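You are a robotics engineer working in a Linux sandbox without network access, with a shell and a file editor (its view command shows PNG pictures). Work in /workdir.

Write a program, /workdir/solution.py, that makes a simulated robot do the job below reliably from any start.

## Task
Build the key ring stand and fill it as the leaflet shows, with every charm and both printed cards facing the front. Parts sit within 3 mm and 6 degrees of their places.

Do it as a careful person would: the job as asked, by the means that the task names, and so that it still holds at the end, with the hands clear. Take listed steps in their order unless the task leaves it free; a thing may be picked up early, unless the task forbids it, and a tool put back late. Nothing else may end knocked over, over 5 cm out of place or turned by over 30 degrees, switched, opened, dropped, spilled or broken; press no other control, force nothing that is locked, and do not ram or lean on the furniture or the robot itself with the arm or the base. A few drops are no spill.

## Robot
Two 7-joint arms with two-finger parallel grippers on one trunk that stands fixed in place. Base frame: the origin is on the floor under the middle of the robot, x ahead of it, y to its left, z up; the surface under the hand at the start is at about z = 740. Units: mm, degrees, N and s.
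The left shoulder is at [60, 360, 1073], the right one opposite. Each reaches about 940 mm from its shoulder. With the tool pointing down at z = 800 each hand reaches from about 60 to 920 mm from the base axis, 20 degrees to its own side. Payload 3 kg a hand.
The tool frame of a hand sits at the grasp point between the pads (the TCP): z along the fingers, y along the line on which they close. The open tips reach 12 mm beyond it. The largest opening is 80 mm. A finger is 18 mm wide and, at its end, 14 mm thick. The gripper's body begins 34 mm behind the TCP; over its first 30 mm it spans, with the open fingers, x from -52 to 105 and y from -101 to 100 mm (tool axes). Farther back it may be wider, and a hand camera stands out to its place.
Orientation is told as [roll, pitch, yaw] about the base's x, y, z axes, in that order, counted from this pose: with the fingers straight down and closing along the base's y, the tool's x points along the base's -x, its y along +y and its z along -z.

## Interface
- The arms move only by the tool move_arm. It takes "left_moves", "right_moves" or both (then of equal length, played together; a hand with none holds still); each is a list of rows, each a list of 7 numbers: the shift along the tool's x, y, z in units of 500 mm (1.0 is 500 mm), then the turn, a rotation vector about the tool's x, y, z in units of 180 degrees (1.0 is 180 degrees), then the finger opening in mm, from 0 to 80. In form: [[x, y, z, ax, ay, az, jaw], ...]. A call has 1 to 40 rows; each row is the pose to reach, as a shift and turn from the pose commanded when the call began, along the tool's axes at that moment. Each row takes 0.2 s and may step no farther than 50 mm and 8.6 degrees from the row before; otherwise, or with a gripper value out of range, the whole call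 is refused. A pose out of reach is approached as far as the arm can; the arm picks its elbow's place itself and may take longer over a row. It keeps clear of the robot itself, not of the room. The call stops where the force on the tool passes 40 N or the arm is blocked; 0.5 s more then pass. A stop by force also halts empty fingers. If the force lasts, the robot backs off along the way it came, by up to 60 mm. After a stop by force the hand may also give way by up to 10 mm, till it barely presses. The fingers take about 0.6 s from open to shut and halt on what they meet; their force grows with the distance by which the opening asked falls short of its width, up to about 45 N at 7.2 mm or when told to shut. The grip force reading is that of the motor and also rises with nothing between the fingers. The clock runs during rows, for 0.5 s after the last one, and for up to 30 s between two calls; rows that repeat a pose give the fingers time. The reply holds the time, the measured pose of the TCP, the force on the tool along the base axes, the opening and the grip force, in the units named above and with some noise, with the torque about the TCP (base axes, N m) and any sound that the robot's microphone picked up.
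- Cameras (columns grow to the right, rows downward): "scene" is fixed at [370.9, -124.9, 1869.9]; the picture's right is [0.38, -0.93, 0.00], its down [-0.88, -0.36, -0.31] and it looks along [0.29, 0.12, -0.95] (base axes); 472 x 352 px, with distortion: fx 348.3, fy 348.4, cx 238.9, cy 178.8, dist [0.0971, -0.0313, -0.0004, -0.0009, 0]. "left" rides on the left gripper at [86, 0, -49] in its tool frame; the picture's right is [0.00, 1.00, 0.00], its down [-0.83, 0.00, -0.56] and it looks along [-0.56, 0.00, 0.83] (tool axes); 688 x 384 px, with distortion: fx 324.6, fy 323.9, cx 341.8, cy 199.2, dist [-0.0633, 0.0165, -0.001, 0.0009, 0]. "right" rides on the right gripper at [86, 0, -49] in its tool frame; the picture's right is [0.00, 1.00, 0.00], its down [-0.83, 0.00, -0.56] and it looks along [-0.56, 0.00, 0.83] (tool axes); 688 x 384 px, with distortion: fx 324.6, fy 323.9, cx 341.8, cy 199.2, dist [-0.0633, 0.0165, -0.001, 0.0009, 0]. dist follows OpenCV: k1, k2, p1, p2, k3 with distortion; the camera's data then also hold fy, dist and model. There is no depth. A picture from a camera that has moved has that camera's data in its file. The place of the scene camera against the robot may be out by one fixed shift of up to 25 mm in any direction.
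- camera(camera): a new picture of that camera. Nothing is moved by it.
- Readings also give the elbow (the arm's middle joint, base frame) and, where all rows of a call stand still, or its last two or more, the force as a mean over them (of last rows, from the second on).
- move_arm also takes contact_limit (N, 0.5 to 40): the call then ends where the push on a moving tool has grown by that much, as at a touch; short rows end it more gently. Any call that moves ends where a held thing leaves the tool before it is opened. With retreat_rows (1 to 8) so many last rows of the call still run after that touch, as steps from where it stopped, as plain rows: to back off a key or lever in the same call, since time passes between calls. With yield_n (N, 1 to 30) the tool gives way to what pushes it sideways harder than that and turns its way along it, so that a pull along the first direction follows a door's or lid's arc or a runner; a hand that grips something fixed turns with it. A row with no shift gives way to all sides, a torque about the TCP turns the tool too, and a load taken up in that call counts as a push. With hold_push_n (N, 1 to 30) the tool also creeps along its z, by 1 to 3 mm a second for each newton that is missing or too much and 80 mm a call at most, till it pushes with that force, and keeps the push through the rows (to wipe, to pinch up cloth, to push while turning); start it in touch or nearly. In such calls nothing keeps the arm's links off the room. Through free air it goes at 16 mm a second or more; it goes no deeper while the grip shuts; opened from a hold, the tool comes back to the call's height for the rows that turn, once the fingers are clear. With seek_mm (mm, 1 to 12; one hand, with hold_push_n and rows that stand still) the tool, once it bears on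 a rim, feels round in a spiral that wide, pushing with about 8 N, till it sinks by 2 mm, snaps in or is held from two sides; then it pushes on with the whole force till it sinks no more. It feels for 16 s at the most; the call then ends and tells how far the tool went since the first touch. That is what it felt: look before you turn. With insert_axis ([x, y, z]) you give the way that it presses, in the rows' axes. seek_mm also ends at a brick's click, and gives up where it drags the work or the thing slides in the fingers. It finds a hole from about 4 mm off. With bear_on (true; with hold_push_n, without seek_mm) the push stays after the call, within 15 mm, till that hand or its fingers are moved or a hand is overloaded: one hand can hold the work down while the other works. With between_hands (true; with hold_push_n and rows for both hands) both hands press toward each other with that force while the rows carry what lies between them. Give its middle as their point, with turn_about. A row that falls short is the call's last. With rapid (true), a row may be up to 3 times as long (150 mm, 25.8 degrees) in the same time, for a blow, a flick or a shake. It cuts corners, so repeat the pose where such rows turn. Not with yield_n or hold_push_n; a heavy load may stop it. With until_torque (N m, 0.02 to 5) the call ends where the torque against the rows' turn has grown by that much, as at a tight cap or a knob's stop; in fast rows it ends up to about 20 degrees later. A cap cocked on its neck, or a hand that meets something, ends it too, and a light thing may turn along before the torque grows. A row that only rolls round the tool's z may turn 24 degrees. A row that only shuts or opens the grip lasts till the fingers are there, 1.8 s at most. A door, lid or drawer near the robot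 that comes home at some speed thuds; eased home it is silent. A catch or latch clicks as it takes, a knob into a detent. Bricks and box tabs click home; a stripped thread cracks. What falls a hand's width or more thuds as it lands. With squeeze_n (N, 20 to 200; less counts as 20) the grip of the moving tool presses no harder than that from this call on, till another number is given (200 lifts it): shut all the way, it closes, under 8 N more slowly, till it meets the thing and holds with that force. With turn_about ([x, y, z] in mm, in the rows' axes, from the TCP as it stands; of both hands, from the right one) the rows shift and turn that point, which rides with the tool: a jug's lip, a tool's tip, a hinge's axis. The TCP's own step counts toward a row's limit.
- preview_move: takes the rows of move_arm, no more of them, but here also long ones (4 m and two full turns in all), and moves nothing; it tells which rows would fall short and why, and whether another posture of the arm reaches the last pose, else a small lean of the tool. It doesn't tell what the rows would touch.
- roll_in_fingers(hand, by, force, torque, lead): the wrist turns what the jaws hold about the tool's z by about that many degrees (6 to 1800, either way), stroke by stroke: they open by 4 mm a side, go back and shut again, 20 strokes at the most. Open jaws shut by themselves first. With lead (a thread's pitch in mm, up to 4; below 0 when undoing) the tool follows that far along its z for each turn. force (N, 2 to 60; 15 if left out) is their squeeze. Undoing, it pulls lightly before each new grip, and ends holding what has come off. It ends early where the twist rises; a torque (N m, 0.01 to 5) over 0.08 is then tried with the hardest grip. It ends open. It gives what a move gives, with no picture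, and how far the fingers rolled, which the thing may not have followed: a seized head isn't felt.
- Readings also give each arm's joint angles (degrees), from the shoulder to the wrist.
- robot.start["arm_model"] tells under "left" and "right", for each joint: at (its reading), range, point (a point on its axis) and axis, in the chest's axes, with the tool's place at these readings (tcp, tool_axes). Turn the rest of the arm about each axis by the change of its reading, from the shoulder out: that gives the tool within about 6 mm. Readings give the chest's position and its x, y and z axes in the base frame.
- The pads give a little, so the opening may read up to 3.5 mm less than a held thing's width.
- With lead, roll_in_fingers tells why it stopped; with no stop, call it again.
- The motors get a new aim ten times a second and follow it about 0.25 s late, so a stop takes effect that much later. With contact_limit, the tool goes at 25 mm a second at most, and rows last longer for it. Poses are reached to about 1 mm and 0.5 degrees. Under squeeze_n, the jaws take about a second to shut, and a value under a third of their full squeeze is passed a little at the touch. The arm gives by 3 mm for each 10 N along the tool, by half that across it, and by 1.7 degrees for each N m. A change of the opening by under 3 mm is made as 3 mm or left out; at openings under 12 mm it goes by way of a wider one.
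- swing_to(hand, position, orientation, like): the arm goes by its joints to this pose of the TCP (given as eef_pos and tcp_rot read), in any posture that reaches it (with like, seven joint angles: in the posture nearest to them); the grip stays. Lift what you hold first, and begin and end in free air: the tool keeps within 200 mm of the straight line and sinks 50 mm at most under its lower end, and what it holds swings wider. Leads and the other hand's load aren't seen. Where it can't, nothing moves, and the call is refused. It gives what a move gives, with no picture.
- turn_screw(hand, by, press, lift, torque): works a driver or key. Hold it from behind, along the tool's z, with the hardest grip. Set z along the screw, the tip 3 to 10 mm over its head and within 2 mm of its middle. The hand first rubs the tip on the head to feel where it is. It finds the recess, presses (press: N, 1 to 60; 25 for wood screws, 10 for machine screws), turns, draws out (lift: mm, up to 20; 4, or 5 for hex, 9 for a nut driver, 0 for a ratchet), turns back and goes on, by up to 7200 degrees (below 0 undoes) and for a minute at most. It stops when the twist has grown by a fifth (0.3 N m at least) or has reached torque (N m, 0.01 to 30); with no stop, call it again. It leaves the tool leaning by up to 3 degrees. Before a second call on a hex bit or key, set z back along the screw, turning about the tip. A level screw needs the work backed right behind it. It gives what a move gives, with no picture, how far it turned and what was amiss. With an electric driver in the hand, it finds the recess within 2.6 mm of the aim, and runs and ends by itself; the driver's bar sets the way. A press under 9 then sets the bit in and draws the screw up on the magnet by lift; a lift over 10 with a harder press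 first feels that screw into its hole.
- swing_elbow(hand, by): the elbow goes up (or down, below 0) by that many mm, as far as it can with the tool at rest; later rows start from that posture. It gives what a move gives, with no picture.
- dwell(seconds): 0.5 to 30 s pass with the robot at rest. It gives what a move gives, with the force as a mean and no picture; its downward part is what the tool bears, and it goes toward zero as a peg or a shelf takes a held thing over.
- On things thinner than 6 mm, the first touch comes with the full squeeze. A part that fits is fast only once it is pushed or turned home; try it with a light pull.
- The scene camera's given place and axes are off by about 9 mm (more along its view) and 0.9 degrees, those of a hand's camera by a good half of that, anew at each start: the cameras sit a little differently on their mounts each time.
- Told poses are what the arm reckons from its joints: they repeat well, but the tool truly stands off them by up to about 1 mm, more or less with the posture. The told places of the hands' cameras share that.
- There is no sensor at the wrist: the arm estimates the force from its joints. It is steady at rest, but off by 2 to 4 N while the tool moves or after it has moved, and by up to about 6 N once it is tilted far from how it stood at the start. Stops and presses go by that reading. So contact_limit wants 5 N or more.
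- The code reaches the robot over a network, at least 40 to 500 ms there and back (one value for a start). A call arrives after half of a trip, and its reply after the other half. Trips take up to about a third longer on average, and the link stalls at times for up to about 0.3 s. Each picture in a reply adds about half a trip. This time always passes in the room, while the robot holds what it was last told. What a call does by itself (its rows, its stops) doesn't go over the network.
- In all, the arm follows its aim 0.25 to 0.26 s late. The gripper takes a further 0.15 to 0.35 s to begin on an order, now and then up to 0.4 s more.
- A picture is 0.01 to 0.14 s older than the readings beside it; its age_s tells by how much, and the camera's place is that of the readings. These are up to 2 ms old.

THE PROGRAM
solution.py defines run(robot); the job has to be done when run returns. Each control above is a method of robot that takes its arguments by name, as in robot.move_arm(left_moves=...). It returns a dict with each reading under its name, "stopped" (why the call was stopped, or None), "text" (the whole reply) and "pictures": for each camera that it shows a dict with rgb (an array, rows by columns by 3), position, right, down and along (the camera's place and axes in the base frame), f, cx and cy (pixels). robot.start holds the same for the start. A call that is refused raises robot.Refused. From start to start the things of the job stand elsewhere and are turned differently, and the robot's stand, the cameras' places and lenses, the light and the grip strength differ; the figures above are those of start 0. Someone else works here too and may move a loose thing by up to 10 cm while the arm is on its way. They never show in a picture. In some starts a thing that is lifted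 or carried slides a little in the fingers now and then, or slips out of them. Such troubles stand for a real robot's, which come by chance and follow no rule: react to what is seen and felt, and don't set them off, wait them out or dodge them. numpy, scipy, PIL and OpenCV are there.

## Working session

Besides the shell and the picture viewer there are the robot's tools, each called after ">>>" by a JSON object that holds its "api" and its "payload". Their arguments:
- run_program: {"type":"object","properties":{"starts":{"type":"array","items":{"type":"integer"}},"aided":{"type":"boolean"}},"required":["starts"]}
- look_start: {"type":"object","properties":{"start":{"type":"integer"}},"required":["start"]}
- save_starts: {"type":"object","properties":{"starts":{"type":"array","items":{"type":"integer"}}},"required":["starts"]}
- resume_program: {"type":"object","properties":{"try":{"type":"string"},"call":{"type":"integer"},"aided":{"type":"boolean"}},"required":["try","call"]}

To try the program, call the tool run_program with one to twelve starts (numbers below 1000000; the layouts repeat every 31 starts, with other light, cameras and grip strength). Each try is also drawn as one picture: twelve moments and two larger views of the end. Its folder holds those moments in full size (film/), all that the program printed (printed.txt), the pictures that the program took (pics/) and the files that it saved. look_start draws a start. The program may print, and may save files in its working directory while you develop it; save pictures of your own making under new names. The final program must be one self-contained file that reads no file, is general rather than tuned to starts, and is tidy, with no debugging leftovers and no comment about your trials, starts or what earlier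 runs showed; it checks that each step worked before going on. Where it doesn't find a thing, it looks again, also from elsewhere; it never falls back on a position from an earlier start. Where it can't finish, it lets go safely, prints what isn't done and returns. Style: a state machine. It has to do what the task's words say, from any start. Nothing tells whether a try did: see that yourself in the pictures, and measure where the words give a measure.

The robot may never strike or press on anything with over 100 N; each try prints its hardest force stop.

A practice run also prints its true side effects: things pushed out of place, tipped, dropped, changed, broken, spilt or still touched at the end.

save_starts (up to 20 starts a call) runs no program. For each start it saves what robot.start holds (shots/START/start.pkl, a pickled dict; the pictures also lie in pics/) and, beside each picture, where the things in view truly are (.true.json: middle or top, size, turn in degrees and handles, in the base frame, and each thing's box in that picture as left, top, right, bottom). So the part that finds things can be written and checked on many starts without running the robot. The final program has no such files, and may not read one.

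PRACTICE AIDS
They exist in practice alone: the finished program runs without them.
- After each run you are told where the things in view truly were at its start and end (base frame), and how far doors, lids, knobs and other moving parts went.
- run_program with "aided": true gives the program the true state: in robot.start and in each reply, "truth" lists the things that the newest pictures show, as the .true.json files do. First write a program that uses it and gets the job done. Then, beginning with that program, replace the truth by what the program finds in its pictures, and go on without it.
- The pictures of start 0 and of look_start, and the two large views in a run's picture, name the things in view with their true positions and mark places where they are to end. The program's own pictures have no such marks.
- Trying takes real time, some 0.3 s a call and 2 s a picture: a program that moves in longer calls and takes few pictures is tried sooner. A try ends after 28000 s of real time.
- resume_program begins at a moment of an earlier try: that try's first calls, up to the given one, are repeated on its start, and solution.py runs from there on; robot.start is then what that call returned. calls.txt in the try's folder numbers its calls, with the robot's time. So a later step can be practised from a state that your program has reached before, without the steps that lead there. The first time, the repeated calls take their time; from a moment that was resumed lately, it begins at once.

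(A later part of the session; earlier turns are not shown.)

>>> {"api": "run_program", "payload": {"starts": [1,13,5]}}

```text
start 1: the program ran to its end; ended at 380 s after 263 calls; force stops 0; side effects: di bear0 is still touched; picture: runs/018_start1/film.png
truly, at the start (base frame, mm): key ring stand base middle [735.0, -30.0, 759.0], turned -90.0 degrees; stepped side middle [795.0, -230.0, 802.0], turned -90.0 degrees; stepped side middle [795.0, -300.0, 802.0], turned -90.0 degrees; slotted rail middle [540.0, -67.0, 760.0], turned 80.0 degrees; slotted rail middle [629.0, -325.0, 761.0], turned -90.0 degrees; slotted rail middle [686.0, -325.0, 761.0], turned -90.0 degrees; carded pig key ring middle [659.0, 238.0, 791.0], turned -90.0 degrees; carded pig key ring middle [584.0, 302.0, 791.0], turned -90.0 degrees; carded pig key ring middle [734.0, 366.0, 791.0], turned -90.0 degrees; carded bear key ring middle [584.0, 174.0, 791.0], turned -90.0 degrees; carded bear key ring middle [734.0, 238.0, 791.0], turned -90.0 degrees; carded bear key ring middle [659.0, 366.0, 791.0], turned -90.0 degrees; carded cat key ring middle [584.0, 366.0, 791.0], turned -90.0 degrees; carded cat key ring middle [659.0, 174.0, 791.0], turned -90.0 degrees; carded cat key ring middle [734.0, 302.0, 791.0], turned -90.0 degrees; carded frog key ring middle [659.0, 302.0, 791.0], turned -90.0 degrees
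truly, at the end (base frame, mm): key ring stand base middle [705.0, -8.0, 759.0], turned -92.0 degrees; stepped side middle [703.0, -93.0, 802.0], turned -91.0 degrees; stepped side middle [708.0, 77.0, 802.0], turned -91.0 degrees; slotted rail middle [657.0, -7.0, 795.0], turned 88.0 degrees; slotted rail middle [705.0, -8.0, 823.0], turned -92.0 degrees; slotted rail middle [754.0, -10.0, 851.0], turned -92.0 degrees; carded pig key ring middle [653.0, 80.0, 829.0], turned -92.0 degrees; carded pig key ring middle [733.0, 366.0, 791.0], turned -90.0 degrees; carded bear key ring middle [439.0, 375.0, 1025.0], turned 0.0 degrees; carded bear key ring middle [733.0, 238.0, 791.0], turned -90.0 degrees; carded bear key ring middle [658.0, 366.0, 791.0], turned -90.0 degrees; carded cat key ring middle [733.0, 302.0, 791.0], turned -90.0 degrees; carded frog key ring middle [733.0, 174.0, 791.0], turned -90.0 degrees; sign post middle [787.0, -10.0, 849.0], turned 88.0 degrees; black sign middle [788.0, -9.0, 959.0], turned -92.0 degrees; orange price card middle [617.0, -5.0, 776.0], turned -92.0 degrees
 gap 1.1 37.5 
    #248 358s move l n5 [658.4  22.1 866.3] e [-0.5 -0.6 -0.2  0.1 -0.  -0.1] F [-2.6 -0.1  1.6] gap 1.1 38.0 
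    #249 359s move l n5 [659.1  22.1 863.4] e [ 0.2 -0.6  5.9  0.1 -0.1 -0.1] F [-3.4  1.7 12.4] gap 1.1 37.9 
    #250 360s move l n3 [659.6  21.9 863.3] e [ 0.7 -0.8  9.3  0.1 -0.2 -0.1] F [-3.9  2.5 17.8] gap 1.1 37.8 
    #251 362s move l n3 [660.6  21.7 863.3] e [ 1.7 -1.  13.3  0.1 -0.3 -0. ] F [-4.9  2.9 24.9] gap 1.1 38.6 
    #252 363s move l n5 [658.   22.5 881.9] e [-0.9 -0.2 -0.1  0.1  0.1 -0.1] F [-2.2  0.4 -0.1] gap 1.1 38.0 
set_in: the blue key ring in row 1 does not go in
  [set_in]
    #253 364s move l n1 [657.4  21.5 882.2] e [-0.7 -0.3  0.  -0.2 -0.1 -0.1] F [-1.1 -0.2 -1.1] gap 1.1 38.1 
    #254 365s dwel l n0 [657.4  21.5 882.1] e [-0.7 -0.3 -0.1 -0.2  0.  -0.1] F [-1.3 -0.1 -0.6] gap 1.1 38.2 
    #255 cam left
      fit base [-0.12 -0.21  0.67 -0.01 -0.03 -0.  ]
      support base 0.96
      fit rail [-0.31  0.55 -0.18 -0.02  0.5   0.  ]
      support rail 0.98
      fit rail [-0.32  0.4  -1.04  0.45 -1.42  0.04]
      support rail 0.98
      fit grasp [ 0.04 -0.01  0.05 -0.02  0.   -0.  ]
      support blue 0.8
      fit grasp [ 0.92  0.01  1.39 -0.01 -0.24 -0.01]
      support blue 0.88
    #256 367s move l n1 [658.3  22.2 874.6] e [-0.5 -0.3  0.2  0.1  0.  -0.1] F [-2.3  0.2 -0.2] gap 1.1 37.8 
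    #257 368s move l n5 [658.4  22.2 866.5] e [-0.2 -0.3  0.1  0.1 -0.1 -0.1] F [-1.3  0.9  0.8] gap 1.1 38.2 
    #258 370s move l n5 [659.1  22.  863.2] e [ 0.5 -0.5  5.8  0.1 -0.3 -0.1] F [-1.   0.8 12.5] gap 1.1 38.0 
    #259 371s move l n3 [659.8  21.6 863. ] e [ 1.2 -0.9  9.1  0.1 -0.3  0. ] F [-1.7  2.8 17.7] gap 1.1 38.6 
    #260 373s move l n3 [660.   21.4 862.9] e [ 1.4 -1.1 13.   0.  -0.5  0. ] F [-2.1  1.9 24.6] gap 1.1 38.3 
    #261 374s move l n5 [658.1  22.1 882.3] e [-0.5 -0.4  0.4  0.1 -0.1 -0.1] F [-2.1 -1.   0.8] gap 1.1 38.2 
set_in: the blue key ring in row 1 does not go in
  [finish]
    #262 379s move l n18 [ 439.2  379.8 1060. ] e [-0.8 -0.2  0.   0.1 -0.1  0. ] F [-2.3 -1.7  1. ] gap 1.1 37.9 
    #263 380s move r n1 [ 439.5 -379.9 1060.3] e [-0.5  0.1  0.3 -0.1 -0.1 -0. ] F [ 0.4 -0.3  0.3] gap 37.6 0.0 
not done: blue key ring in row 1, red key ring in row 1, white key ring in row 1, red key ring in row 2, red key ring in row 3, white key ring in row 3, white key ring in row 2, blue key ring in row 2, blue key ring in row 3, yellow key ring in row 3, yellow key ring in row 2
END 379.9

start 13: the program ran to its end; ended at 195 s after 130 calls; force stops 0; side effects: none; picture: runs/018_start13/film.png
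truly, at the start (base frame, mm): key ring stand base middle [768.0, -1.0, 759.0], turned 173.0 degrees; stepped side middle [845.0, -180.0, 802.0], turned -90.0 degrees; stepped side middle [845.0, -250.0, 802.0], turned -90.0 degrees; slotted rail middle [617.0, -304.0, 761.0], turned -99.0 degrees; slotted rail middle [679.0, -275.0, 761.0], turned -90.0 degrees; slotted rail middle [736.0, -275.0, 761.0], turned -90.0 degrees; carded pig key ring middle [709.0, 288.0, 791.0], turned -90.0 degrees; carded pig key ring middle [634.0, 352.0, 791.0], turned -90.0 degrees; carded pig key ring middle [784.0, 416.0, 791.0], turned -90.0 degrees; carded bear key ring middle [634.0, 224.0, 791.0], turned -90.0 degrees; carded bear key ring middle [784.0, 288.0, 791.0], turned -90.0 degrees; carded bear key ring middle [709.0, 416.0, 791.0], turned -90.0 degrees; carded cat key ring middle [634.0, 416.0, 791.0], turned -90.0 degrees; carded cat key ring middle [709.0, 224.0, 791.0], turned -90.0 degrees; carded cat key ring middle [784.0, 352.0, 791.0], turned -90.0 degrees; carded frog key ring middle [709.0, 352.0, 791.0], turned -90.0 degrees
truly, at the end (base frame, mm): key ring stand base middle [662.0, 0.0, 758.0], turned -91.0 degrees; stepped side middle [660.0, -85.0, 801.0], turned -91.0 degrees; stepped side middle [663.0, 85.0, 801.0], turned -91.0 degrees; slotted rail middle [629.0, -307.0, 761.0], turned -98.0 degrees; slotted rail middle [695.0, -282.0, 761.0], turned -92.0 degrees; slotted rail middle [760.0, -279.0, 761.0], turned -97.0 degrees; carded pig key ring middle [786.0, 415.0, 791.0], turned -89.0 degrees; carded bear key ring middle [788.0, 287.0, 791.0], turned -89.0 degrees; carded cat key ring middle [787.0, 351.0, 791.0], turned -89.0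 degrees; carded frog key ring middle [789.0, 223.0, 791.0], turned -89.0 degrees; sign post middle [743.0, -2.0, 849.0], turned 89.0 degrees; black sign middle [868.0, 370.0, 785.0], turned -89.0 degrees; orange price card middle [870.0, 235.0, 776.0], turned -89.0 degrees; door lever middle [389.0, 671.0, 1021.0], turned to -0.0 degrees (shut 0.0, open 40.0); card holder middle [756.0, 319.0, 759.0], turned -89.0 degrees
truly, parts that move: door lever turns from 0 (shut) to 40 (open) degrees: -0 at the start, -0 to -0 on the way, -0 at the end
 #116 175s move r n10 [661.5  84.6 815.8] e [-0.  -0.1  0.2 -0.  -0.  -0.1] F [-1.6 -0.1  1. ] gap 8.8 21.9 
    #117 177s move r n5 [661.3  84.7 808.2] e [-0.2 -0.   1.6 -0.  -0.3 -0.2] F [-2.2 -1.3  4.5] gap 8.8 21.6 
    #118 178s move r n1 [661.4  84.7 808.4] e [-0.1 -0.   0.5 -0.  -0.1 -0.1] F [-0.6 -0.8  2.5] gap 8.8 21.9 
    #119 179s move r n1 [661.3  84.6 808.4] e [-0.2 -0.1  0.5 -0.  -0.1 -0.1] F [-0.2 -0.8  1.6] gap 23.8 0.0 
    #120 180s move r n3 [656.   84.5 837.3] e [-0.3 -0.3 -0.1 -0.  -0.1 -0.1] F [ 0.1  0.9 -1.8] gap 23.8 0.2 
  [check]
    #121 181s dwel r n0 [656.   84.5 837.2] e [-0.3 -0.3 -0.2 -0.  -0.1 -0.1] F [ 0.1  0.9 -1.6] gap 23.8 0.0 
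    #122 cam right
      fit base [-0.34  0.03 -1.09  0.1  -0.23  0.04]
      support base 0.86
      fit side [ 0.33 -0.06 -0.05 -0.05 -0.5  -0.08]
      support side 0.83
      fit side [ 0.7  -0.17 -0.12 -0.18 -0.97 -0.15]
      support side 0.83
left side is in
  [choose]
PLAN @122 right rail -> rail 1 [ 0.  0. -6.  0. 90.]
  [take]
    #123 186s move r n17 [ 617.  -303.8  796.8] e [ 0.4 -0.1 -0.4  0.1 -0.1  0.1] F [-0.1  0.4  1.1] gap 37.6 0.0 
    #124 187s dwel r n0 [ 616.8 -303.9  796.8] e [ 0.2 -0.2 -0.4  0.1 -0.1  0. ] F [-0.1  0.7  1.3] gap 37.6 0.0 
    #125 cam right
      fit rail [-1.49 -0.55 -0.17  0.01  0.    0.74]
      support rail 0.52
  [search]
    #126 190s move r n12 [ 566.6 -304.  1029.9] e [-0.1 -0.2 -0.1  0.1 -0.2  0. ] F [-1.3  0.3  0.6] gap 37.6 0.1 
    #127 191s dwel r n0 [ 566.6 -303.9 1029.7] e [-0.1 -0.1 -0.3  0.1 -0.2  0.2] F [-1.3  0.6  1. ] gap 37.6 0.0 
    #128 cam right
      fit rail [-4.84 -3.24  0.61  0.04 -1.57  0.17]
      support rail 0.97
      fit rail [ 0.71 -3.34  3.83  0.12 14.7   0.31]
      support rail 0.95
      fit rail [ -9.26  -3.31   0.53   0.1  -18.87   0.32]
      support rail 0.96
the rail was found again
  [choose]
choose: no way to put in the rail 1
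  [finish]
    #129 193s move l n1 [ 439.8  380.  1059.8] e [-0.2  0.  -0.2  0.1  0.1 -0.1] F [ 0.9 -0.5  1.2] gap 23.8 0.1 
    #130 194s move r n5 [ 439.5 -380.5 1059.7] e [-0.5 -0.5 -0.3  0.2 -0.3  0.2] F [ 0.5  1.1 -0.1] gap 37.6 0.0 
not done: rail 1, rail 2, rail 3, sign, price card, yellow key ring in row 1, blue key ring in row 1, red key ring in row 1, white key ring in row 1, red key ring in row 2, red key ring in row 3, white key ring in row 3, white key ring in row 2, blue key ring in row 2, blue key ring in row 3, yellow key ring in row 3, yellow key ring in row 2
END 194.5

start 5: the program ran to its end; ended at 639 s after 379 calls; force stops 0; side effects: none; picture: runs/018_start5/film.png
truly, at the start (base frame, mm): key ring stand base middle [717.0, 16.0, 759.0], turned 14.0 degrees; stepped side middle [795.0, -180.0, 802.0], turned -90.0 degrees; stepped side middle [795.0, -250.0, 802.0], turned -90.0 degrees; slotted rail middle [533.0, -166.0, 756.0], turned 90.0 degrees; slotted rail middle [629.0, -275.0, 761.0], turned -90.0 degrees; slotted rail middle [686.0, -275.0, 761.0], turned -90.0 degrees; carded pig key ring middle [659.0, 288.0, 791.0], turned -90.0 degrees; carded pig key ring middle [584.0, 352.0, 791.0], turned -90.0 degrees; carded pig key ring middle [734.0, 416.0, 791.0], turned -90.0 degrees; carded bear key ring middle [584.0, 224.0, 791.0], turned -90.0 degrees; carded bear key ring middle [734.0, 288.0, 791.0], turned -90.0 degrees; carded bear key ring middle [659.0, 416.0, 791.0], turned -90.0 degrees; carded cat key ring middle [584.0, 416.0, 791.0], turned -90.0 degrees; carded cat key ring middle [659.0, 224.0, 791.0], turned -90.0 degrees; carded cat key ring middle [734.0, 352.0, 791.0], turned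 -90.0 degrees; carded frog key ring middle [659.0, 352.0, 791.0], turned -90.0 degrees
truly, at the end (base frame, mm): key ring stand base middle [677.0, 2.0, 759.0], turned -88.0 degrees; stepped side middle [673.0, 87.0, 802.0], turned -88.0 degrees; stepped side middle [680.0, -83.0, 802.0], turned -87.0 degrees; slotted rail middle [725.0, 5.0, 851.0], turned 93.0 degrees; slotted rail middle [629.0, 0.0, 795.0], turned -88.0 degrees; slotted rail middle [677.0, 2.0, 823.0], turned -87.0 degrees; carded pig key ring middle [658.0, 288.0, 791.0], turned -90.0 degrees; carded pig key ring middle [619.0, 85.0, 829.0], turned -88.0 degrees; carded pig key ring middle [733.0, 416.0, 791.0], turned -90.0 degrees; carded bear key ring middle [621.0, 29.0, 829.0], turned -88.0 degrees; carded bear key ring middle [733.0, 288.0, 791.0], turned -90.0 degrees; carded bear key ring middle [658.0, 416.0, 791.0], turned -90.0 degrees; carded cat key ring middle [625.0, -28.0, 829.0], turned -88.0 degrees; carded cat key ring middle [671.0, -27.0, 857.0], turned -87.0 degrees; carded cat key ring middle [719.0, -24.0, 885.0], turned -87.0 degrees; carded frog key ring middle [724.0, -81.0, 885.0], turned -88.0 degrees
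373 628s move l n11 [ 664.2  386.9 1043.8] e [  0.1 -83.9 224.7   7.6 -18.3  -9.4] F [-1.2  1.3 -2.5] gap 14.3 0.0 stopped in row 3 (left hand): the arm was blocked (hand on something outside); the commanded pose is now the measured one
take: stopped in row 3 (left hand): the arm was blocked (hand on something outside); the commanded pose is now the measured one
  [choose]
PLAN @373 left blue -> blue key ring in row 2 [ 0. 27. 39. 70. 90.]
  [take]
    #374 630s move l n11 [ 663.6  385.5 1045.8] e [ -0.5 -85.3 226.7   6.8 -16.8  -9.3] F [-1.9 -2.8 -2. ] gap 14.3 0.2 stopped in row 3 (left hand): the arm was blocked (hand on something outside); the commanded pose is now the measured one
take: stopped in row 3 (left hand): the arm was blocked (hand on something outside); the commanded pose is now the measured one
  [choose]
PLAN @374 left blue -> blue key ring in row 2 [ 0. 27. 39. 70. 90.]
  [take]
    #375 631s move l n12 [ 662.7  384.3 1047.6] e [ -1.4 -86.5 228.5   6.1 -15.3  -9.2] F [-1.5 -1.9 -1.3] gap 14.3 0.1 stopped in row 3 (left hand): the arm was blocked (hand on something outside); the commanded pose is now the measured one
take: stopped in row 3 (left hand): the arm was blocked (hand on something outside); the commanded pose is now the measured one
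  [choose]
PLAN @375 left blue -> blue key ring in row 2 [ 0. 27. 39. 70. 90.]
  [take]
    #376 632s move l n12 [ 662.4  383.1 1048.9] e [ -1.7 -87.7 229.8   5.6 -14.   -9.4] F [-2.4 -3.8 -3.4] gap 14.3 0.0 stopped in row 3 (left hand): the arm was blocked (hand on something outside); the commanded pose is now the measured one
take: stopped in row 3 (left hand): the arm was blocked (hand on something outside); the commanded pose is now the measured one
  [choose]
PLAN @376 left blue -> blue key ring in row 2 [ 0. 27. 39. 70. 90.]
  [take]
    #377 633s move l n12 [ 662.2  382.8 1049.9] e [ -1.9 -88.  230.8   5.2 -13.1  -9.6] F [-1.5 -1.9 -1.8] gap 14.3 0.2 stopped in row 2 (left hand): the arm was blocked; the commanded pose is now the measured one
take: stopped in row 2 (left hand): the arm was blocked; the commanded pose is now the measured one
  [finish]
    #378 638s move l n19 [ 439.9  380.3 1060. ] e [-0.1  0.3  0.  -0.3  0.2  0.3] F [ 2.3 -1.4 -0.7] gap 14.3 0.0 
    #379 639s move r n1 [ 440.2 -379.6 1060. ] e [ 0.2  0.4  0.  -0.2 -0.1 -0. ] F [ 0.3 -0.7  1.8] gap 14.3 0.0 
not done: blue key ring in row 2, blue key ring in row 3, yellow key ring in row 3, yellow key ring in row 2
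END 638.9
```

```bash
cd /workdir; python brief.py runs/018_start1 runs/018_start13 runs/018_start5 | cut -c1-330
```

```text
== runs/018_start1
@25 right side -> right side 26s t0.94 s1.00 G0.89 c0.97
@43 right side -> drag 63s t0.96 [drag] d0.94(d6)
@53 right post -> post 74s t0.93 s1.00 G0.86 c0.95
@70 right side -> left side 100s t0.96 s0.92 G0.85 c0.97
@87 left rail -> rail 1 127s t1.00 s0.99 G0.53 c0.99
@105 right rail -> rail 2 154s t1.00 s0.95 G0.94 c0.93
@123 right rail -> rail 3 182s t1.00 s0.94 G0.96 c0.96
@140 left sign -> sign 205s t0.96 s0.91 G0.54 SLID0.89(0.8,-1.3,0.8) c0.93
@158 left price card -> price card 235s t0.95 s0.97 G0.62 c0.99
@175 left yellow -> yellow r1 263s t0.89 s0.95 G0.93 c0.93
@192 left blue -> blue r1 286s t0.94 s0.96 G0.83 | set_in: the blue key ring in row 1 does not go in s0.96 G0.83 SLID0.94(0.8,2.1,-0.4) | set_in: the blue key ring in row 1 does not go in s0.95 G0.82 | set_in: the blue key ring in row 1 does not go in s0.96 G0.76 | set_in: the blue key ring in row 1 does not go in s0.96 G0.76 | 
== runs/018_start13
@25 right side -> right side 26s t0.94 s0.99 G0.82 c0.94
@43 left side -> drag 61s t0.94 [drag] d0.32 [search] s0.90 s0.52 | the base was found again
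@57 left side -> drag 90s t0.91 [drag] d0.49(d4) [search] s0.86 s0.51 | the base was found again
@70 left side -> drag 106s t0.93 [drag] d0.80
@80 right post -> post 118s t0.51 [search] s0.11(d8) | the parts holder was found again
@87 right post -> post 129s t0.91 s0.96 G0.87 c0.93
@104 right side -> left side 152s t0.96 s0.93 G0.84 o c0.86
@122 right rail -> rail 1 181s t0.52 [search] s0.97(d6) | the rail was found again | choose: no way to put in the rail 1 [finish] | not done: rail 1, rail 2, rail 3, sign, price card, yellow key ring in row 1, blue key ring in row 1, red key ring in row 1, white key ring in row 1,  | END 194.5
== runs/018_start5
@25 right side -> left side 30s t0.95 s1.00 G0.89 c0.96
@43 left side -> drag 71s t0.95 [drag] d0.92(d6)
@54 right post -> post 96s t0.89 s0.90 G0.78 c0.91
@72 right side -> right side 130s t0.96 s0.93 G0.87 c0.92
@89 right rail -> rail 1 157s t0.99 s0.97 G0.96 c0.98
@106 right rail -> rail 2 183s t1.00 s0.95 G0.93 c0.96
@123 right rail -> rail 3 210s t1.00 s0.95 G1.00 c0.94
@140 left sign -> sign 234s t0.88 s0.95 G0.88 c0.95
@158 left price card -> price card 266s t0.97 s0.96 G0.83 c0.97
@175 left yellow -> yellow r1 292s t0.85 s0.93 G0.95 c0.92
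@192 left blue -> blue r1 318s t0.89 s0.94 G0.90 c0.88
@209 left red -> red r1 344s t0.88 s0.94 G0.89 c0.89
@226 left white -> white r1 371s t0.89 s0.95 G0.65 c0.94
@243 left red -> white r2 399s t0.95 s0.94 G0.92 c0.92
@260 right red -> red r2 426s t0.88 s0.87 G0.65 c0.87
@278 left red -> white r2 458s t0.96 s0.93 G0.72 c0.91
@296 right red -> red r3 490s t0.87 s0.84 G0.75 c0.86
@314 left white -> white r2 522s t0.93 s0.92 G0.83 c0.91
@332 right white -> white r3 554s t0.87 s0.84 G0.88 c0.83
@350 left white -> white r2 584s t0.97 s0.84 G0.46 SLID0.82(2.0,-1.1,-0.6) c0.86
@370 left blue -> blue r2 617s !!gap 14.3 0.0 stopped in row 33 (left hand): the arm was blocked; the commanded pose is now the measured one | take: stopped in row 33 (left hand): the arm was blocked; the commanded pose is now the measured one
@371 left blue -> blue r2 626s !!gap 14.3 0.0 stopped in row 3 (left hand): the arm was blocked (hand on something outside); the commanded pose | take: stopped in row 3 (left hand): the arm was blocked (hand on something outside); the commanded pose is now the measured one
@372 left blue -> blue r2 627s !!gap 14.3 0.0 stopped in row 3 (left hand): the arm was blocked (hand on something outside); the commanded pose | take: stopped in row 3 (left hand): the arm was blocked (hand on something outside); the commanded pose is now the measured one
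@373 left blue -> blue r2 628s !!gap 14.3 0.2 stopped in row 3 (left hand): the arm was blocked (hand on something outside); the commanded pose | take: stopped in row 3 (left hand): the arm was blocked (hand on something outside); the commanded pose is now the measured one
@374 left blue -> blue r2 630s !!gap 14.3 0.1 stopped in row 3 (left hand): the arm was blocked (hand on something outside); the commanded pose | take: stopped in row 3 (left hand): the arm was blocked (hand on something outside); the commanded pose is now the measured one
@375 left blue -> blue r2 631s !!gap 14.3 0.0 stopped in row 3 (left hand): the arm was blocked (hand on something outside); the commanded pose | take: stopped in row 3 (left hand): the arm was blocked (hand on something outside); the commanded pose is now the measured one
@376 left blue -> blue r2 632s !!gap 14.3 0.2 stopped in row 2 (left hand): the arm was blocked; the commanded pose is now the measured one | take: stopped in row 2 (left hand): the arm was blocked; the commanded pose is now the measured one [finish] | not done: blue key ring in row 2, blue key ring in row 3, yellow key ring in 
```

```bash
cd /workdir; grep -n "PLAN @175" -A75 runs/018_start1/printed.txt | cut -c1-150; ls runs/018_start1 runs/018_start1/pics | head -70
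```

```text
366:PLAN @175 left yellow -> yellow key ring in row 1 [  0.   0.  52.   0. -90.]
367-  [take]
368-    #176 266s move l n10 [590.  302.7 852.8] e [-0.6 -0.6 -0.1  0.2 -0.  -0.1] F [-1.4  2.   1. ] gap 13.9 0.2 
369-    #177 268s dwel l n0 [590.2 302.5 852.8] e [-0.4 -0.8 -0.1  0.3  0.1 -0.1] F [-1.7  2.1  0.6] gap 13.9 0.1 
370-    #178 cam left
371-      fit card rack [-1.06 -0.35  0.33  0.02 -0.32  0.19]
372-      support card rack 0.89
373-    #179 270s move l n5 [589.3 301.2 822.1] e [ 0.  -1.  -0.1 -0.1 -0.2  0.1] F [-1.4 -0.2 -0.3] gap 13.9 0.1 
374-    #180 271s move l n1 [589.3 301.3 822.3] e [ 0.  -0.9  0.1 -0.2 -0.2  0.1] F [-1.4 -0.1 -0.3] gap 1.3 38.2 
375-    #181 272s move l n4 [589.2 301.6 844.1] e [-0.1 -0.6 -0.1 -0.1 -0.2  0.1] F [-3.2  0.6  1.9] gap 1.3 38.1 
376-  [set_in]
377-    #182 276s move l n14 [659.5  77.9 882.5] e [-0.5 -0.9  0.4 -0.   0.3 -0.2] F [-1.   1.4  0.5] gap 1.3 38.4 
378-    #183 277s dwel l n0 [659.6  78.2 882.4] e [-0.4 -0.6  0.3 -0.   0.2 -0.2] F [-0.8  1.7  0.3] gap 1.3 37.7 
379-    #184 cam left
380-      fit base [-0.09 -0.1   0.69  0.07 -0.03  0.02]
381-      support base 0.95
382-      fit rail [-0.12 -0.07 -0.17 -0.09 -0.01  0.02]
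383-      support rail 0.96
384-      fit rail [ 0.32 -0.41 -1.31 -0.01 -0.15  0.27]
385-      support rail 0.96
386-      fit grasp [-0.14  0.31 -0.29 -0.04  0.07  0.02]
387-      support yellow 0.93
388-      fit grasp [ 0.07  0.31 -0.64 -0.04  0.08  0.02]
389-      support yellow 0.92
390-    #185 279s move l n1 [659.8  78.6 874.4] e [-0.1 -0.8  0.1  0.1  0.1 -0.2] F [-0.8  1.1  0.1] gap 1.3 38.2 
391-    #186 280s move l n5 [659.8  78.9 866.4] e [ 0.  -0.7  0.1  0.1  0.1 -0.2] F [-0.8  0.7  0.5] gap 1.3 38.1 
392-    #187 282s move l n5 [660.5  79.1 860.3] e [ 0.7 -0.5  3.   0.   0.1 -0.1] F [-3.1  0.5  5.3] gap 1.3 38.1 
393-    #188 283s move l n1 [659.9  79.2 860.4] e [ 0.1 -0.4  0.4  0.   0.1 -0.1] F [-1.6 -0.4 -0.5] gap 1.3 37.8 
394-    #189 284s move l n1 [659.9  79.2 860.4] e [ 0.1 -0.4  0.4  0.   0.1 -0.1] F [-1.6 -0.4 -0.5] gap 14.2 0.1 
395-    #190 285s move l n3 [659.4  78.9 890. ] e [-0.4 -0.7  0.   0.   0.1 -0.1] F [-0.8  1.1  1.1] gap 14.2 0.0 
396-  [check]
397-    #191 286s dwel l n0 [659.5  78.9 890.4] e [-0.3 -0.7  0.4  0.   0.1 -0.1] F [-0.6  0.1  0.6] gap 14.2 0.1 
398-    #192 cam left
399-      fit base [-0.06 -0.23  1.18 -0.02 -0.11 -0.04]
400-      support base 0.93
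401-      fit yellow [-0.48  0.01  0.09 -0.06 -0.56  0.02]
402-      support yellow 0.89
403-      fit yellow [-0.41  0.2   1.33 -0.91 -2.62  0.46]
404-      support yellow 0.55
405-yellow key ring in row 1 is in
406-  [choose]
407-PLAN @192 left blue -> blue key ring in row 1 [  0.   0.  52.   0. -90.]
408-  [take]
409-    #193 289s move l n8 [588.9 173.3 852.1] e [-0.3 -0.9 -0.1  0.1 -0.1 -0. ] F [-3.   0.2  0. ] gap 14.2 0.1 
410-    #194 290s dwel l n0 [589.  173.4 852.3] e [-0.2 -0.8  0.1  0.1 -0.2 -0. ] F [-2.9  0.2 -0.1] gap 14.2 0.1 
411-    #195 cam left
412-      fit card rack [ 0.28 -0.01  0.87 -0.02 -0.54  0.01]
413-      support card rack 0.94
414-    #196 292s move l n5 [588.9 173.6 821.8] e [-0.5 -0.6 -0.5  0.1  0.1 -0. ] F [-0.2  1.4  0.4] gap 14.2 0.1 
415-    #197 294s move l n1 [589.  173.6 822. ] e [-0.4 -0.6 -0.3  0.1  0.  -0. ] F [0.2 1.3 0.5] gap 1.3 37.9 
416-    #198 295s move l n4 [589.1 174.  844.4] e [-0.3 -0.2  0.1  0.1  0.  -0. ] F [-2.1  1.8 -0.5] gap 1.3 37.6 
417-  [set_in]
418-    #199 298s move l n12 [657.7  21.2 882. ] e [-0.3 -0.7 -0.2  0.2 -0.1  0.1] F [-1.8 -0.6  1.8] gap 1.1 38.3 
419-    #200 299s dwel l n0 [657.7  21.3 882.4] e [-0.3 -0.6  0.2  0.1 -0.1  0.1] F [-1.5 -0.4  1.6] gap 1.1 37.9 
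420-    #201 cam left
421-      fit base [ 0.15  0.15  0.72 -0.01 -0.04  0.04]
422-      support base 0.96
423-      fit rail [-0.17  0.36 -0.16  0.05  0.73 -0.01]
424-      support rail 0.95
425-      fit rail [-0.17  0.3  -0.95  0.32 -1.04  0.03]
426-      support rail 0.95
427-      fit grasp [-0.    0.27 -0.   -0.01  0.01  0.03]
428-      support blue 0.83
429-      fit grasp [ 1.08  0.27  1.8  -0.01 -0.52  0.02]
430-      support blue 0.91
431-    #202 301s move l n3 [658.5  22.9 874.1] e [-0.3 -0.1 -0.1 -0.1 -0.3  0.1] F [-2.5  1.4  1.1] gap 1.1 37.7 
432-    #203 303s move l n5 [658.3  21.8 866.1] e [-0.5 -0.9 -0.1 -0.1 -0.3  0.1] F [-2.7  1.  -0.6] gap 1.1 37.7 
433-    #204 304s move l n5 [659.5  21.6 863.7] e [ 0.7 -1.1  6.5  0.1 -0.4  0.1] F [-2.1  1.7 11.1] gap 1.1 38.2 
434-    #205 306s move l n3 [660.2  21.2 863.4] e [ 1.4 -1.5  9.7  0.  -0.5  0.1] F [-3.8  3.1 17.6] gap 1.1 38.1 
435-    #206 307s move l n3 [660.3  21.  863.3] e [ 1.5 -1.7 13.6  0.  -0.6  0.1] F [-4.   3.4 24.8] gap 1.1 38.5 
436-    #207 309s move l n5 [658.1  21.5 881.5] e [-0.7 -1.2 -0.2  0.1  0.1 -0. ] F [-1.   0.8  0.5] gap 1.1 38.0 
437-set_in: the blue key ring in row 1 does not go in
438-  [set_in]
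439-    #208 310s move l n1 [657.9  21.9 882.2] e [-0.1 -0.1  0.3 -0.2  0.1  0.1] F [-1.   1.7  1.3] gap 1.1 38.3 
440-    #209 311s dwel l n0 [657.9  21.7 882.2] e [-0.1 -0.3  0.3 -0.2  0.1 -0. ] F [-0.9  1.6  1.3] gap 1.1 37.8 
441-    #210 cam left
runs/018_start1:
calls.txt
film
film.png
log.pkl
pics
printed.txt
solution.py

runs/018_start1/pics:
000_left.json
000_left.png
000_right.json
000_right.png
000_scene.json
000_scene.png
003_left.json
003_left.png
005_right.json
005_right.png
009_left.json
009_left.png
011_right.json
011_right.png
015_left.json
015_left.png
017_right.json
017_right.png
021_left.json
021_left.png
023_right.json
023_right.png
027_left.json
027_left.png
029_right.json
029_right.png
035_right.json
035_right.png
042_right.json
042_right.png
052_right.json
052_right.png
055_right.json
055_right.png
064_right.json
064_right.png
068_right.json
068_right.png
075_right.json
075_right.png
084_right.json
084_right.png
088_right.json
088_right.png
096_right.json
096_right.png
105_right.json
105_right.png
110_left.json
110_left.png
117_left.json
117_left.png
126_left.json
126_left.png
132_right.json
132_right.png
139_right.json
139_right.png
148_right.json
148_right.png
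```

View /workdir/runs/018_start1/film.png

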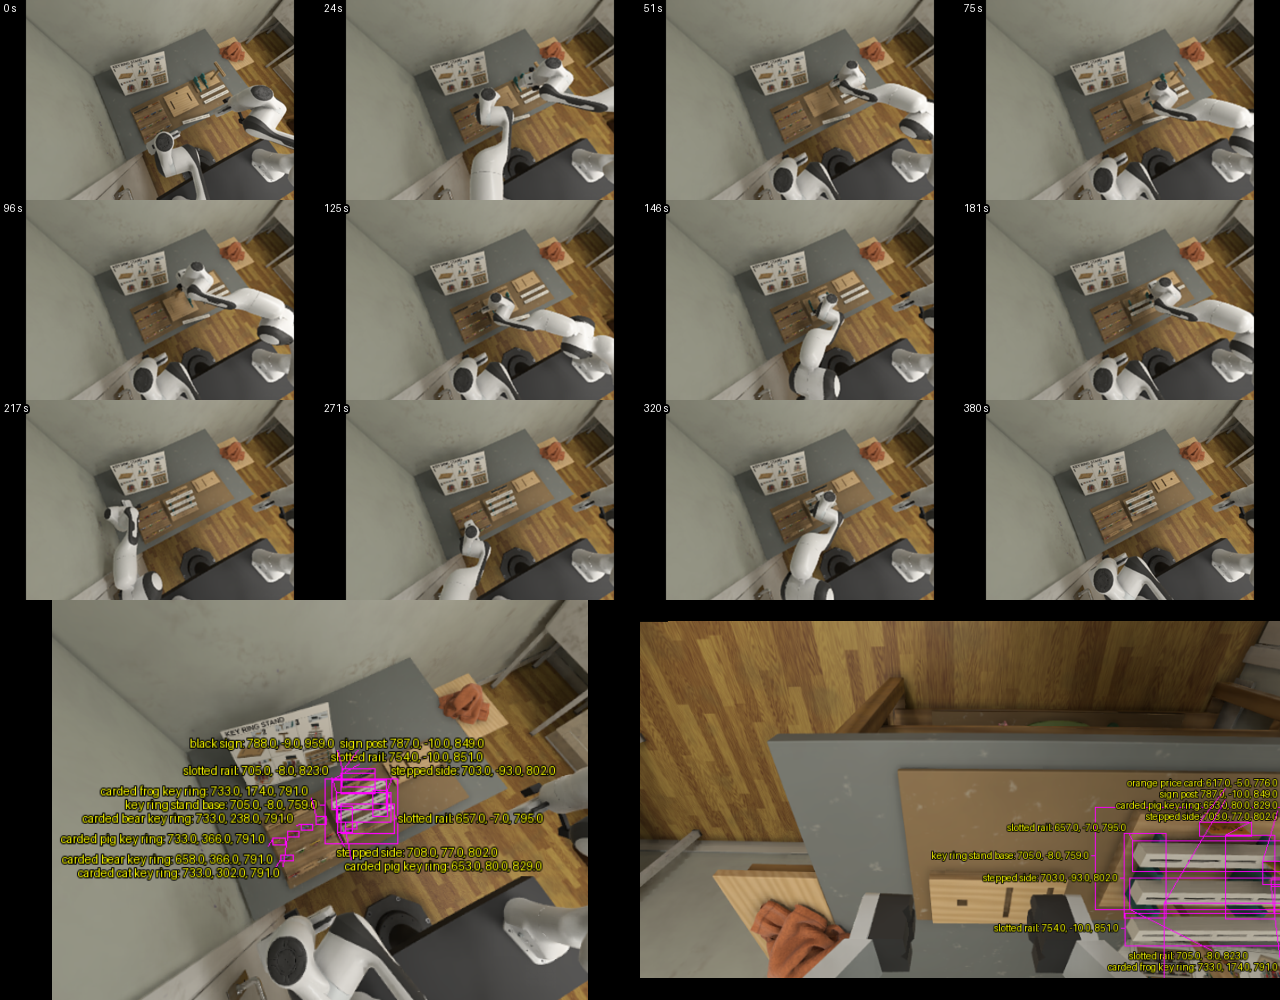

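```bash
cd /workdir; grep -n "PLAN @43" -A95 runs/018_start13/printed.txt | cut -c1-130 | grep -v "dwel"
```

```text
70:PLAN @43 left side -> drag [-2.  0. 40.  0.  0.]
71-  [take]
72-    #44 67s move r n19 [ 440.  -380.3 1059.6] e [ 0.  -0.3 -0.4  0.2  0.1 -0. ] F [ 1.   2.1 -0.7] gap 23.8 0.1 
73-    #45 70s move l n14 [684.2  10.9 838.3] e [ 0.4  0.  -0.5 -0.2  0.2  0. ] F [ 0.1 -0.8 -0.7] gap 24.2 0.1 
75-    #47 cam left
76-      fit base [-0.42  0.41  0.53 -0.04  0.09  0.08]
77-      support base 0.94
78-      fit side [ 0.04  0.02  0.08  0.05 -0.09 -0.01]
79-      support side 0.86
80-      fit side [ 0.14  0.04  0.27  0.1  -0.36 -0.02]
81-      support side 0.86
82-    #48 73s move l n5 [683.8  10.9 809.4] e [-0.3 -0.2 -0.3 -0.2  0.1  0.2] F [-0.5  0.2  0.9] gap 24.2 0.0 
83-    #49 74s move l n1 [683.9  11.  809.5] e [-0.2 -0.1 -0.2 -0.2  0.1  0.2] F [-0.6  0.2  1. ] gap 8.8 21.8 
84-  [drag]
85-    #50 83s move l n38 [659.1 -84.9 809.2] e [ 1.1  0.1  0.1 -0.1 -0.1 -0.7] F [ 3.7 -1.  -0.4] gap 13.2 22.3 
86-    #51 84s move l n1 [657.6 -84.5 809. ] e [-0.4  0.5 -0.1 -0.  -0.   0.1] F [ 1.3 -1.6 -0.9] gap 24.2 0.2 
87-    #52 85s move l n3 [657.9 -84.5 839.2] e [-0.   0.5  0.1 -0.1 -0.   0.1] F [-0.3 -1.2 -0.1] gap 24.2 0.0 
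89-    #54 cam left
90-      fit base [ 1.1   1.74 -0.08  0.02  0.    2.45]
91-      support base 0.32
92-  [search]
93-    #55 88s move l n6 [ 610.    -0.1 1029.1] e [ 0.  -0.1 -0.9 -0.1 -0.1  0.1] F [ 1.7 -0.7 -0.2] gap 24.2 0.0 
95-    #57 cam left
96-      fit base [ 1.18 -0.51 -0.02 -0.01 -0.02  0.46]
97-      support base 0.9
98-      support base 0.52
99-the base was found again
100-  [choose]
101-PLAN @57 left side -> drag [-2.  0. 40.  0.  0.]
102-  [take]
103-    #58 92s move l n6 [661.3 -84.  838.6] e [ 0.   0.7 -0.4  0.   0.   0.1] F [ 0.1 -0.2  2. ] gap 24.2 0.1 
105-    #60 cam left
106-      fit base [ 0.12  0.04  0.35 -0.01 -0.01  0.07]
107-      support base 0.91
108-      fit side [-0.13  0.02  0.28  0.05  0.09  0.05]
109-      support side 0.8
110-      fit side [-0.13  0.05  0.41  0.1   0.01  0.05]
111-      support side 0.81
112-    #61 95s move l n5 [661.5 -84.6 809.5] e [ 0.1  0.1 -0.1 -0.1 -0.3  0. ] F [ 0.7 -0.6  0.5] gap 24.2 0.0 
113-    #62 97s move l n1 [661.3 -84.7 809.1] e [-0.1 -0.  -0.5 -0.1 -0.2  0. ] F [ 0.5 -0.6  0.8] gap 8.8 21.9 
114-  [drag]
115-    #63 99s move l n9 [659.1 -84.5 809.6] e [ 1.2  0.5  0.3 -0.1 -0.1 -0.7] F [ 4.  -0.7  1.9] gap 10.6 21.7 
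116-    #64 100s move l n1 [657.8 -84.9 808.6] e [-0.1  0.1 -0.7 -0.1 -0.1 -0.2] F [ 0.2 -0.4  1.5] gap 23.5 0.1 
117-    #65 102s move l n3 [657.7 -85.2 838.9] e [-0.3 -0.2 -0.4 -0.1 -0.1 -0.2] F [-0.6  0.  -1.4] gap 23.5 0.0 
119-    #67 cam left
120-      fit base [ 3.51 -2.53  0.13 -0.01  0.02  1.03]
121-      support base 0.49
122-  [search]
123-    #68 105s move l n6 [ 609.6    0.5 1029.2] e [-0.4  0.5 -0.8 -0.  -0.1 -0.1] F [ 1.3 -0.4  1.2] gap 23.5 0.1 
125-    #70 cam left
126-      fit base [-0.28 -0.09 -0.06 -0.08  0.02 -0.27]
127-      support base 0.86
128-      support base 0.51
129-the base was found again
130-  [choose]
131-PLAN @70 left side -> drag [-2.  0. 40.  0.  0.]
132-  [take]
133-    #71 108s move l n6 [657.9 -84.  838.2] e [-0.2 -0.2 -0.9  0.1  0.2 -0. ] F [ 0.2 -1.3  1.1] gap 23.5 0.1 
135-    #73 cam left
136-      fit base [ 0.38  0.37  0.4  -0.04  0.05 -0.05]
137-      support base 0.93
138-      fit side [-0.07  0.06  0.13  0.08  0.03  0.09]
139-      support side 0.82
140-      fit side [ 0.03  0.05  0.24  0.07 -0.21  0.12]
141-      support side 0.87
142-    #74 112s move l n5 [658.4 -82.8 809.1] e [ 0.   0.7 -0.5 -0.  -0.1 -0.1] F [ 0.8 -0.2  1.3] gap 23.5 0.0 
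143-    #75 113s move l n1 [658.3 -83.  809.3] e [-0.1  0.5 -0.3 -0.  -0.1 -0.1] F [ 1.4 -1.2  1.5] gap 8.8 22.4 
144-  [drag]
145-    #76 114s move l n5 [658.7 -84.7 808.5] e [ 0.8  0.3 -0.6  0.   0.1 -0.2] F [ 3.6 -1.4  0.8] gap 8.8 21.5 
146-    #77 116s move l n1 [657.7 -84.3 808.6] e [-0.2  0.7 -0.5  0.   0.1 -0.2] F [ 1.3 -0.8  1.1] gap 23.8 0.0 
147-    #78 117s move l n3 [658.4 -84.9 839.6] e [ 0.4  0.1  0.5  0.  -0.  -0.2] F [-0.7  0.7 -0.7] gap 23.8 0.1 
149-    #80 cam left
150-      fit base [ 2.41  0.68 -0.3   0.09 -0.29 -1.1 ]
151-      support base 0.8
152-  [choose]
153-PLAN @80 right post -> post [  0. -25. 168.   0.  90.]
154-  [take]
155-    #81 122s move l n14 [ 439.7  380.1 1059.7] e [-0.3  0.1 -0.3  0.1  0.1 -0.1] F [ 1.5 -1.  -0.3] gap 23.8 0.0 
156-    #82 125s move r n10 [ 819.7 -329.8  966.4] e [-0.3  0.1 -0.5  0.1  0.2  0.2] F [-2.1 -0.1  0.8] gap 29.7 0.1 
158-    #84 cam right
159-      fit parts holder [-0.07 -0.12 -0.13 -0.06 -0.08  0.7 ]
160-      support parts holder 0.51
161-  [search]
162-    #85 128s move r n4 [ 794.8 -269.6 1030.4] e [-0.   0.3  0.4  0.  -0.1 -0. ] F [ 0.4  0.3 -0.3] gap 29.7 0.0 
164-    #87 cam right
165-      fit parts holder [ 7.98  2.08 -1.08 -0.08  0.02 -2.47]
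```

View /workdir/runs/018_start13/film.png

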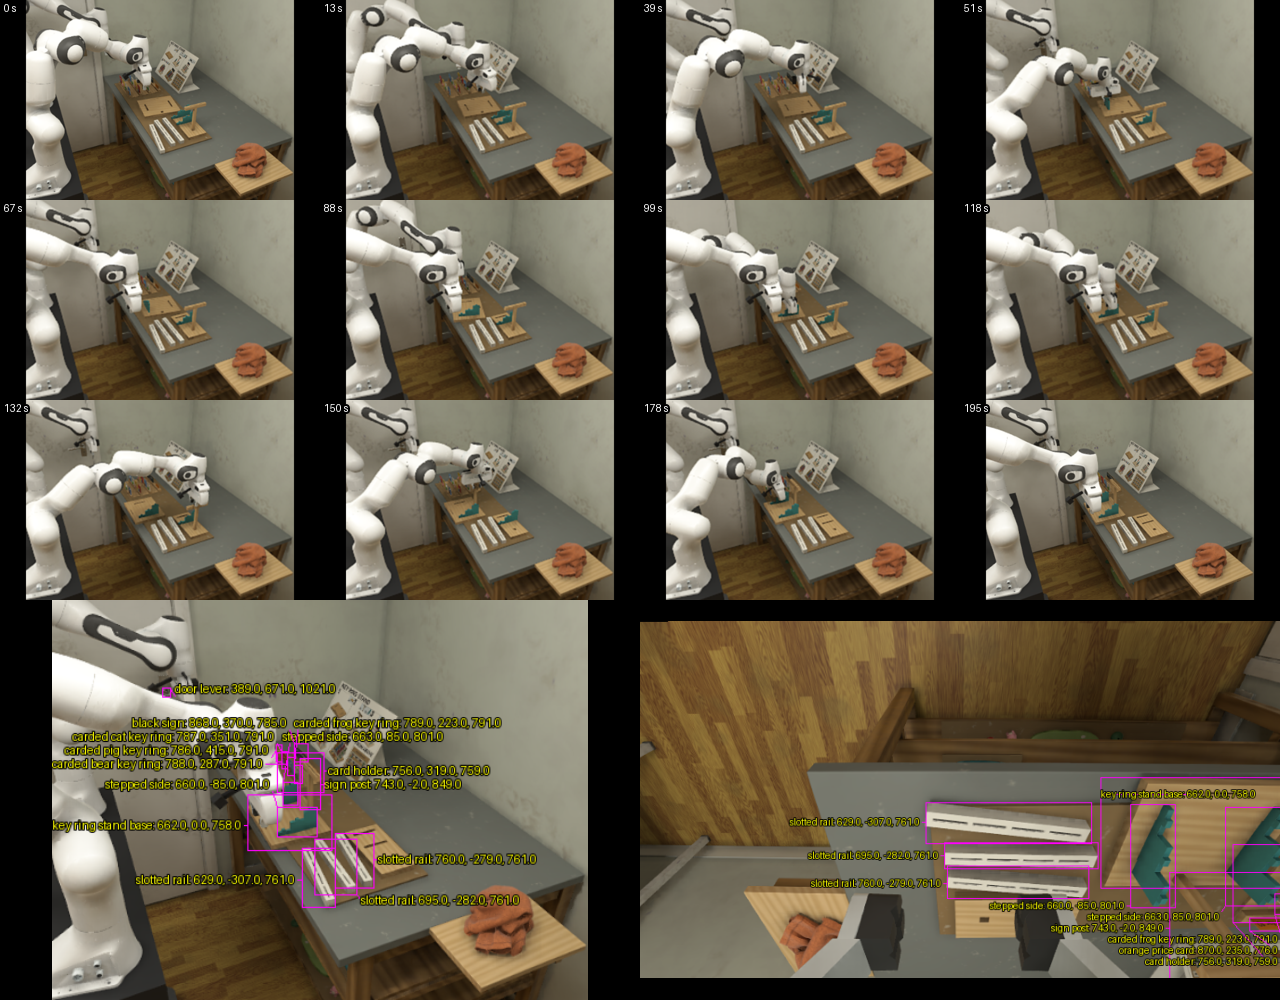

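```bash
cd /workdir; ls runs/018_start13/film; python -c "
import cv2,glob,numpy as np
f=sorted(glob.glob('runs/018_start13/film/*.png'))
ims=[cv2.imread(x) for x in f];print([i.shape for i in ims][:13])
sel=[ims[k] for k in (0,4,5,11)]
h,w=sel[0].shape[:2]
c=[cv2.resize(i[int(h*.25):int(h*.8),int(w*.3):int(w*.8)],None,fx=2.6,fy=2.6,interpolation=cv2.INTER_CUBIC) for i in sel]
cv2.imwrite('v/a.png',np.vstack([np.hstack(c[:2]),np.hstack(c[2:])]))
"; sed -n 1,69p runs/018_start13/printed.txt | cut -c1-130 | tail -42
```

```text
00_0s.png
01_13s.png
02_39s.png
03_51s.png
04_67s.png
05_88s.png
06_99s.png
07_118s.png
08_132s.png
09_150s.png
10_178s.png
11_195s.png
[(400, 640, 3), (400, 640, 3), (400, 640, 3), (400, 640, 3), (400, 640, 3), (400, 640, 3), (400, 640, 3), (400, 640, 3), (400, 640, 3), (400, 640, 3), (400, 640, 3), (400, 640, 3)]
PLAN @25 right side -> right side [  -2.    0.   40.   10. -180.]
  [take]
    #26 39s move l n21 [ 439.9  379.8 1059.6] e [-0.1 -0.2 -0.4 -0.1 -0.   0.1] F [ 0.7 -2.1  0.3] gap 14.3 0.0 
    #27 41s move r n7 [ 837.  -179.4  839. ] e [-0.6  0.7  0.3  0.1  0.4 -0. ] F [-0.5  0.1  0.2] gap 24.0 0.0 
    #28 42s dwel r n0 [ 837.6 -179.9  838. ] e [ 0.   0.2 -0.7  0.   0.1 -0.1] F [0.1 0.  1. ] gap 24.0 0.0 
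    #29 cam right
      fit parts holder [ 0.11  0.26 -0.13  0.01  0.08 -0.04]
      support parts holder 0.94
      fit side [-0.28 -0.   -0.28 -0.02  0.12 -0.04]
      support side 0.9
      fit side [-0.39 -0.06 -0.4  -0.09  0.16 -0.08]
      support side 0.9
    #30 44s move r n5 [ 842.9 -179.9  808.4] e [ 0.1 -0.  -0.2  0.  -0.1  0. ] F [-1.2  0.8  0.6] gap 24.0 0.1 
    #31 45s move r n1 [ 843.  -180.1  808.4] e [ 0.2 -0.2 -0.2  0.  -0.2  0. ] F [-1.5  0.7  0.8] gap 8.8 22.6 
    #32 47s move r n4 [ 842.8 -180.1  830.9] e [-0.  -0.2  0.3  0.  -0.1  0. ] F [-0.6 -0.5 -1.7] gap 8.8 22.1 
  [set_in]
    #33 51s move r n17 [683.3  11.  830.3] e [-0.4  0.3 -0.1  0.   0.   0.3] F [ 0.   0.3 -1. ] gap 8.8 22.1 
    #34 52s dwel r n0 [683.3  10.6 829.8] e [-0.4 -0.1 -0.6  0.1  0.1 -0.2] F [-1.5  0.3  0.3] gap 8.8 22.0 
    #35 cam right
      fit base [ 0.22 -0.06 -0.45  0.01  0.14 -0.02]
      support base 0.99
      fit grasp [ 0.34 -0.08 -0.44 -0.01  0.04  0.03]
      support side 0.82
      fit grasp [ 0.52 -0.07 -0.8  -0.01 -0.1   0.02]
      support side 0.78
    #36 54s move r n3 [683.9  10.3 821.9] e [-0.2 -0.5 -0.4 -0.1  0.  -0.2] F [-0.2 -0.2  0.8] gap 8.8 22.1 
    #37 55s move r n5 [684.   11.1 814.5] e [ 0.1  0.1  0.2 -0.1  0.1 -0.1] F [-1.6 -2.3  1.8] gap 8.8 21.9 
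    #38 57s move r n5 [683.8  11.2 808.2] e [-0.1  0.2  2.9 -0.2  0.  -0.1] F [-3.5 -0.9  7.7] gap 8.8 21.8 
    #39 58s move r n1 [683.8  11.2 808.3] e [-0.1  0.2  0.4 -0.2  0.  -0.1] F [-1.3  0.9  2.4] gap 8.8 22.3 
    #40 59s move r n1 [683.6  11.2 807.8] e [-0.3  0.2 -0.1 -0.2  0.  -0.2] F [-1.7  1.  -0.1] gap 23.8 0.0 
    #41 60s move r n3 [684.5  16.1 836.9] e [-0.   0.  -0.6 -0.1  0.  -0.1] F [ 0.1  0.5 -1.5] gap 23.8 0.0 
  [check]
    #42 61s dwel r n0 [684.5  15.9 836.8] e [-0.  -0.2 -0.7 -0.2  0.  -0.1] F [ 0.   0.4 -1.7] gap 23.8 0.1 
    #43 cam right
      fit base [ 0.09 -0.09 -0.46 -0.15  0.03 -0.2 ]
      support base 0.94
      fit side [ 0.15  0.06  0.16  0.05 -0.09 -0.  ]
      support side 0.82
      fit side [ 0.18  0.13  0.2   0.12 -0.11  0.03]
      support side 0.82
right side is in
  [choose]
```

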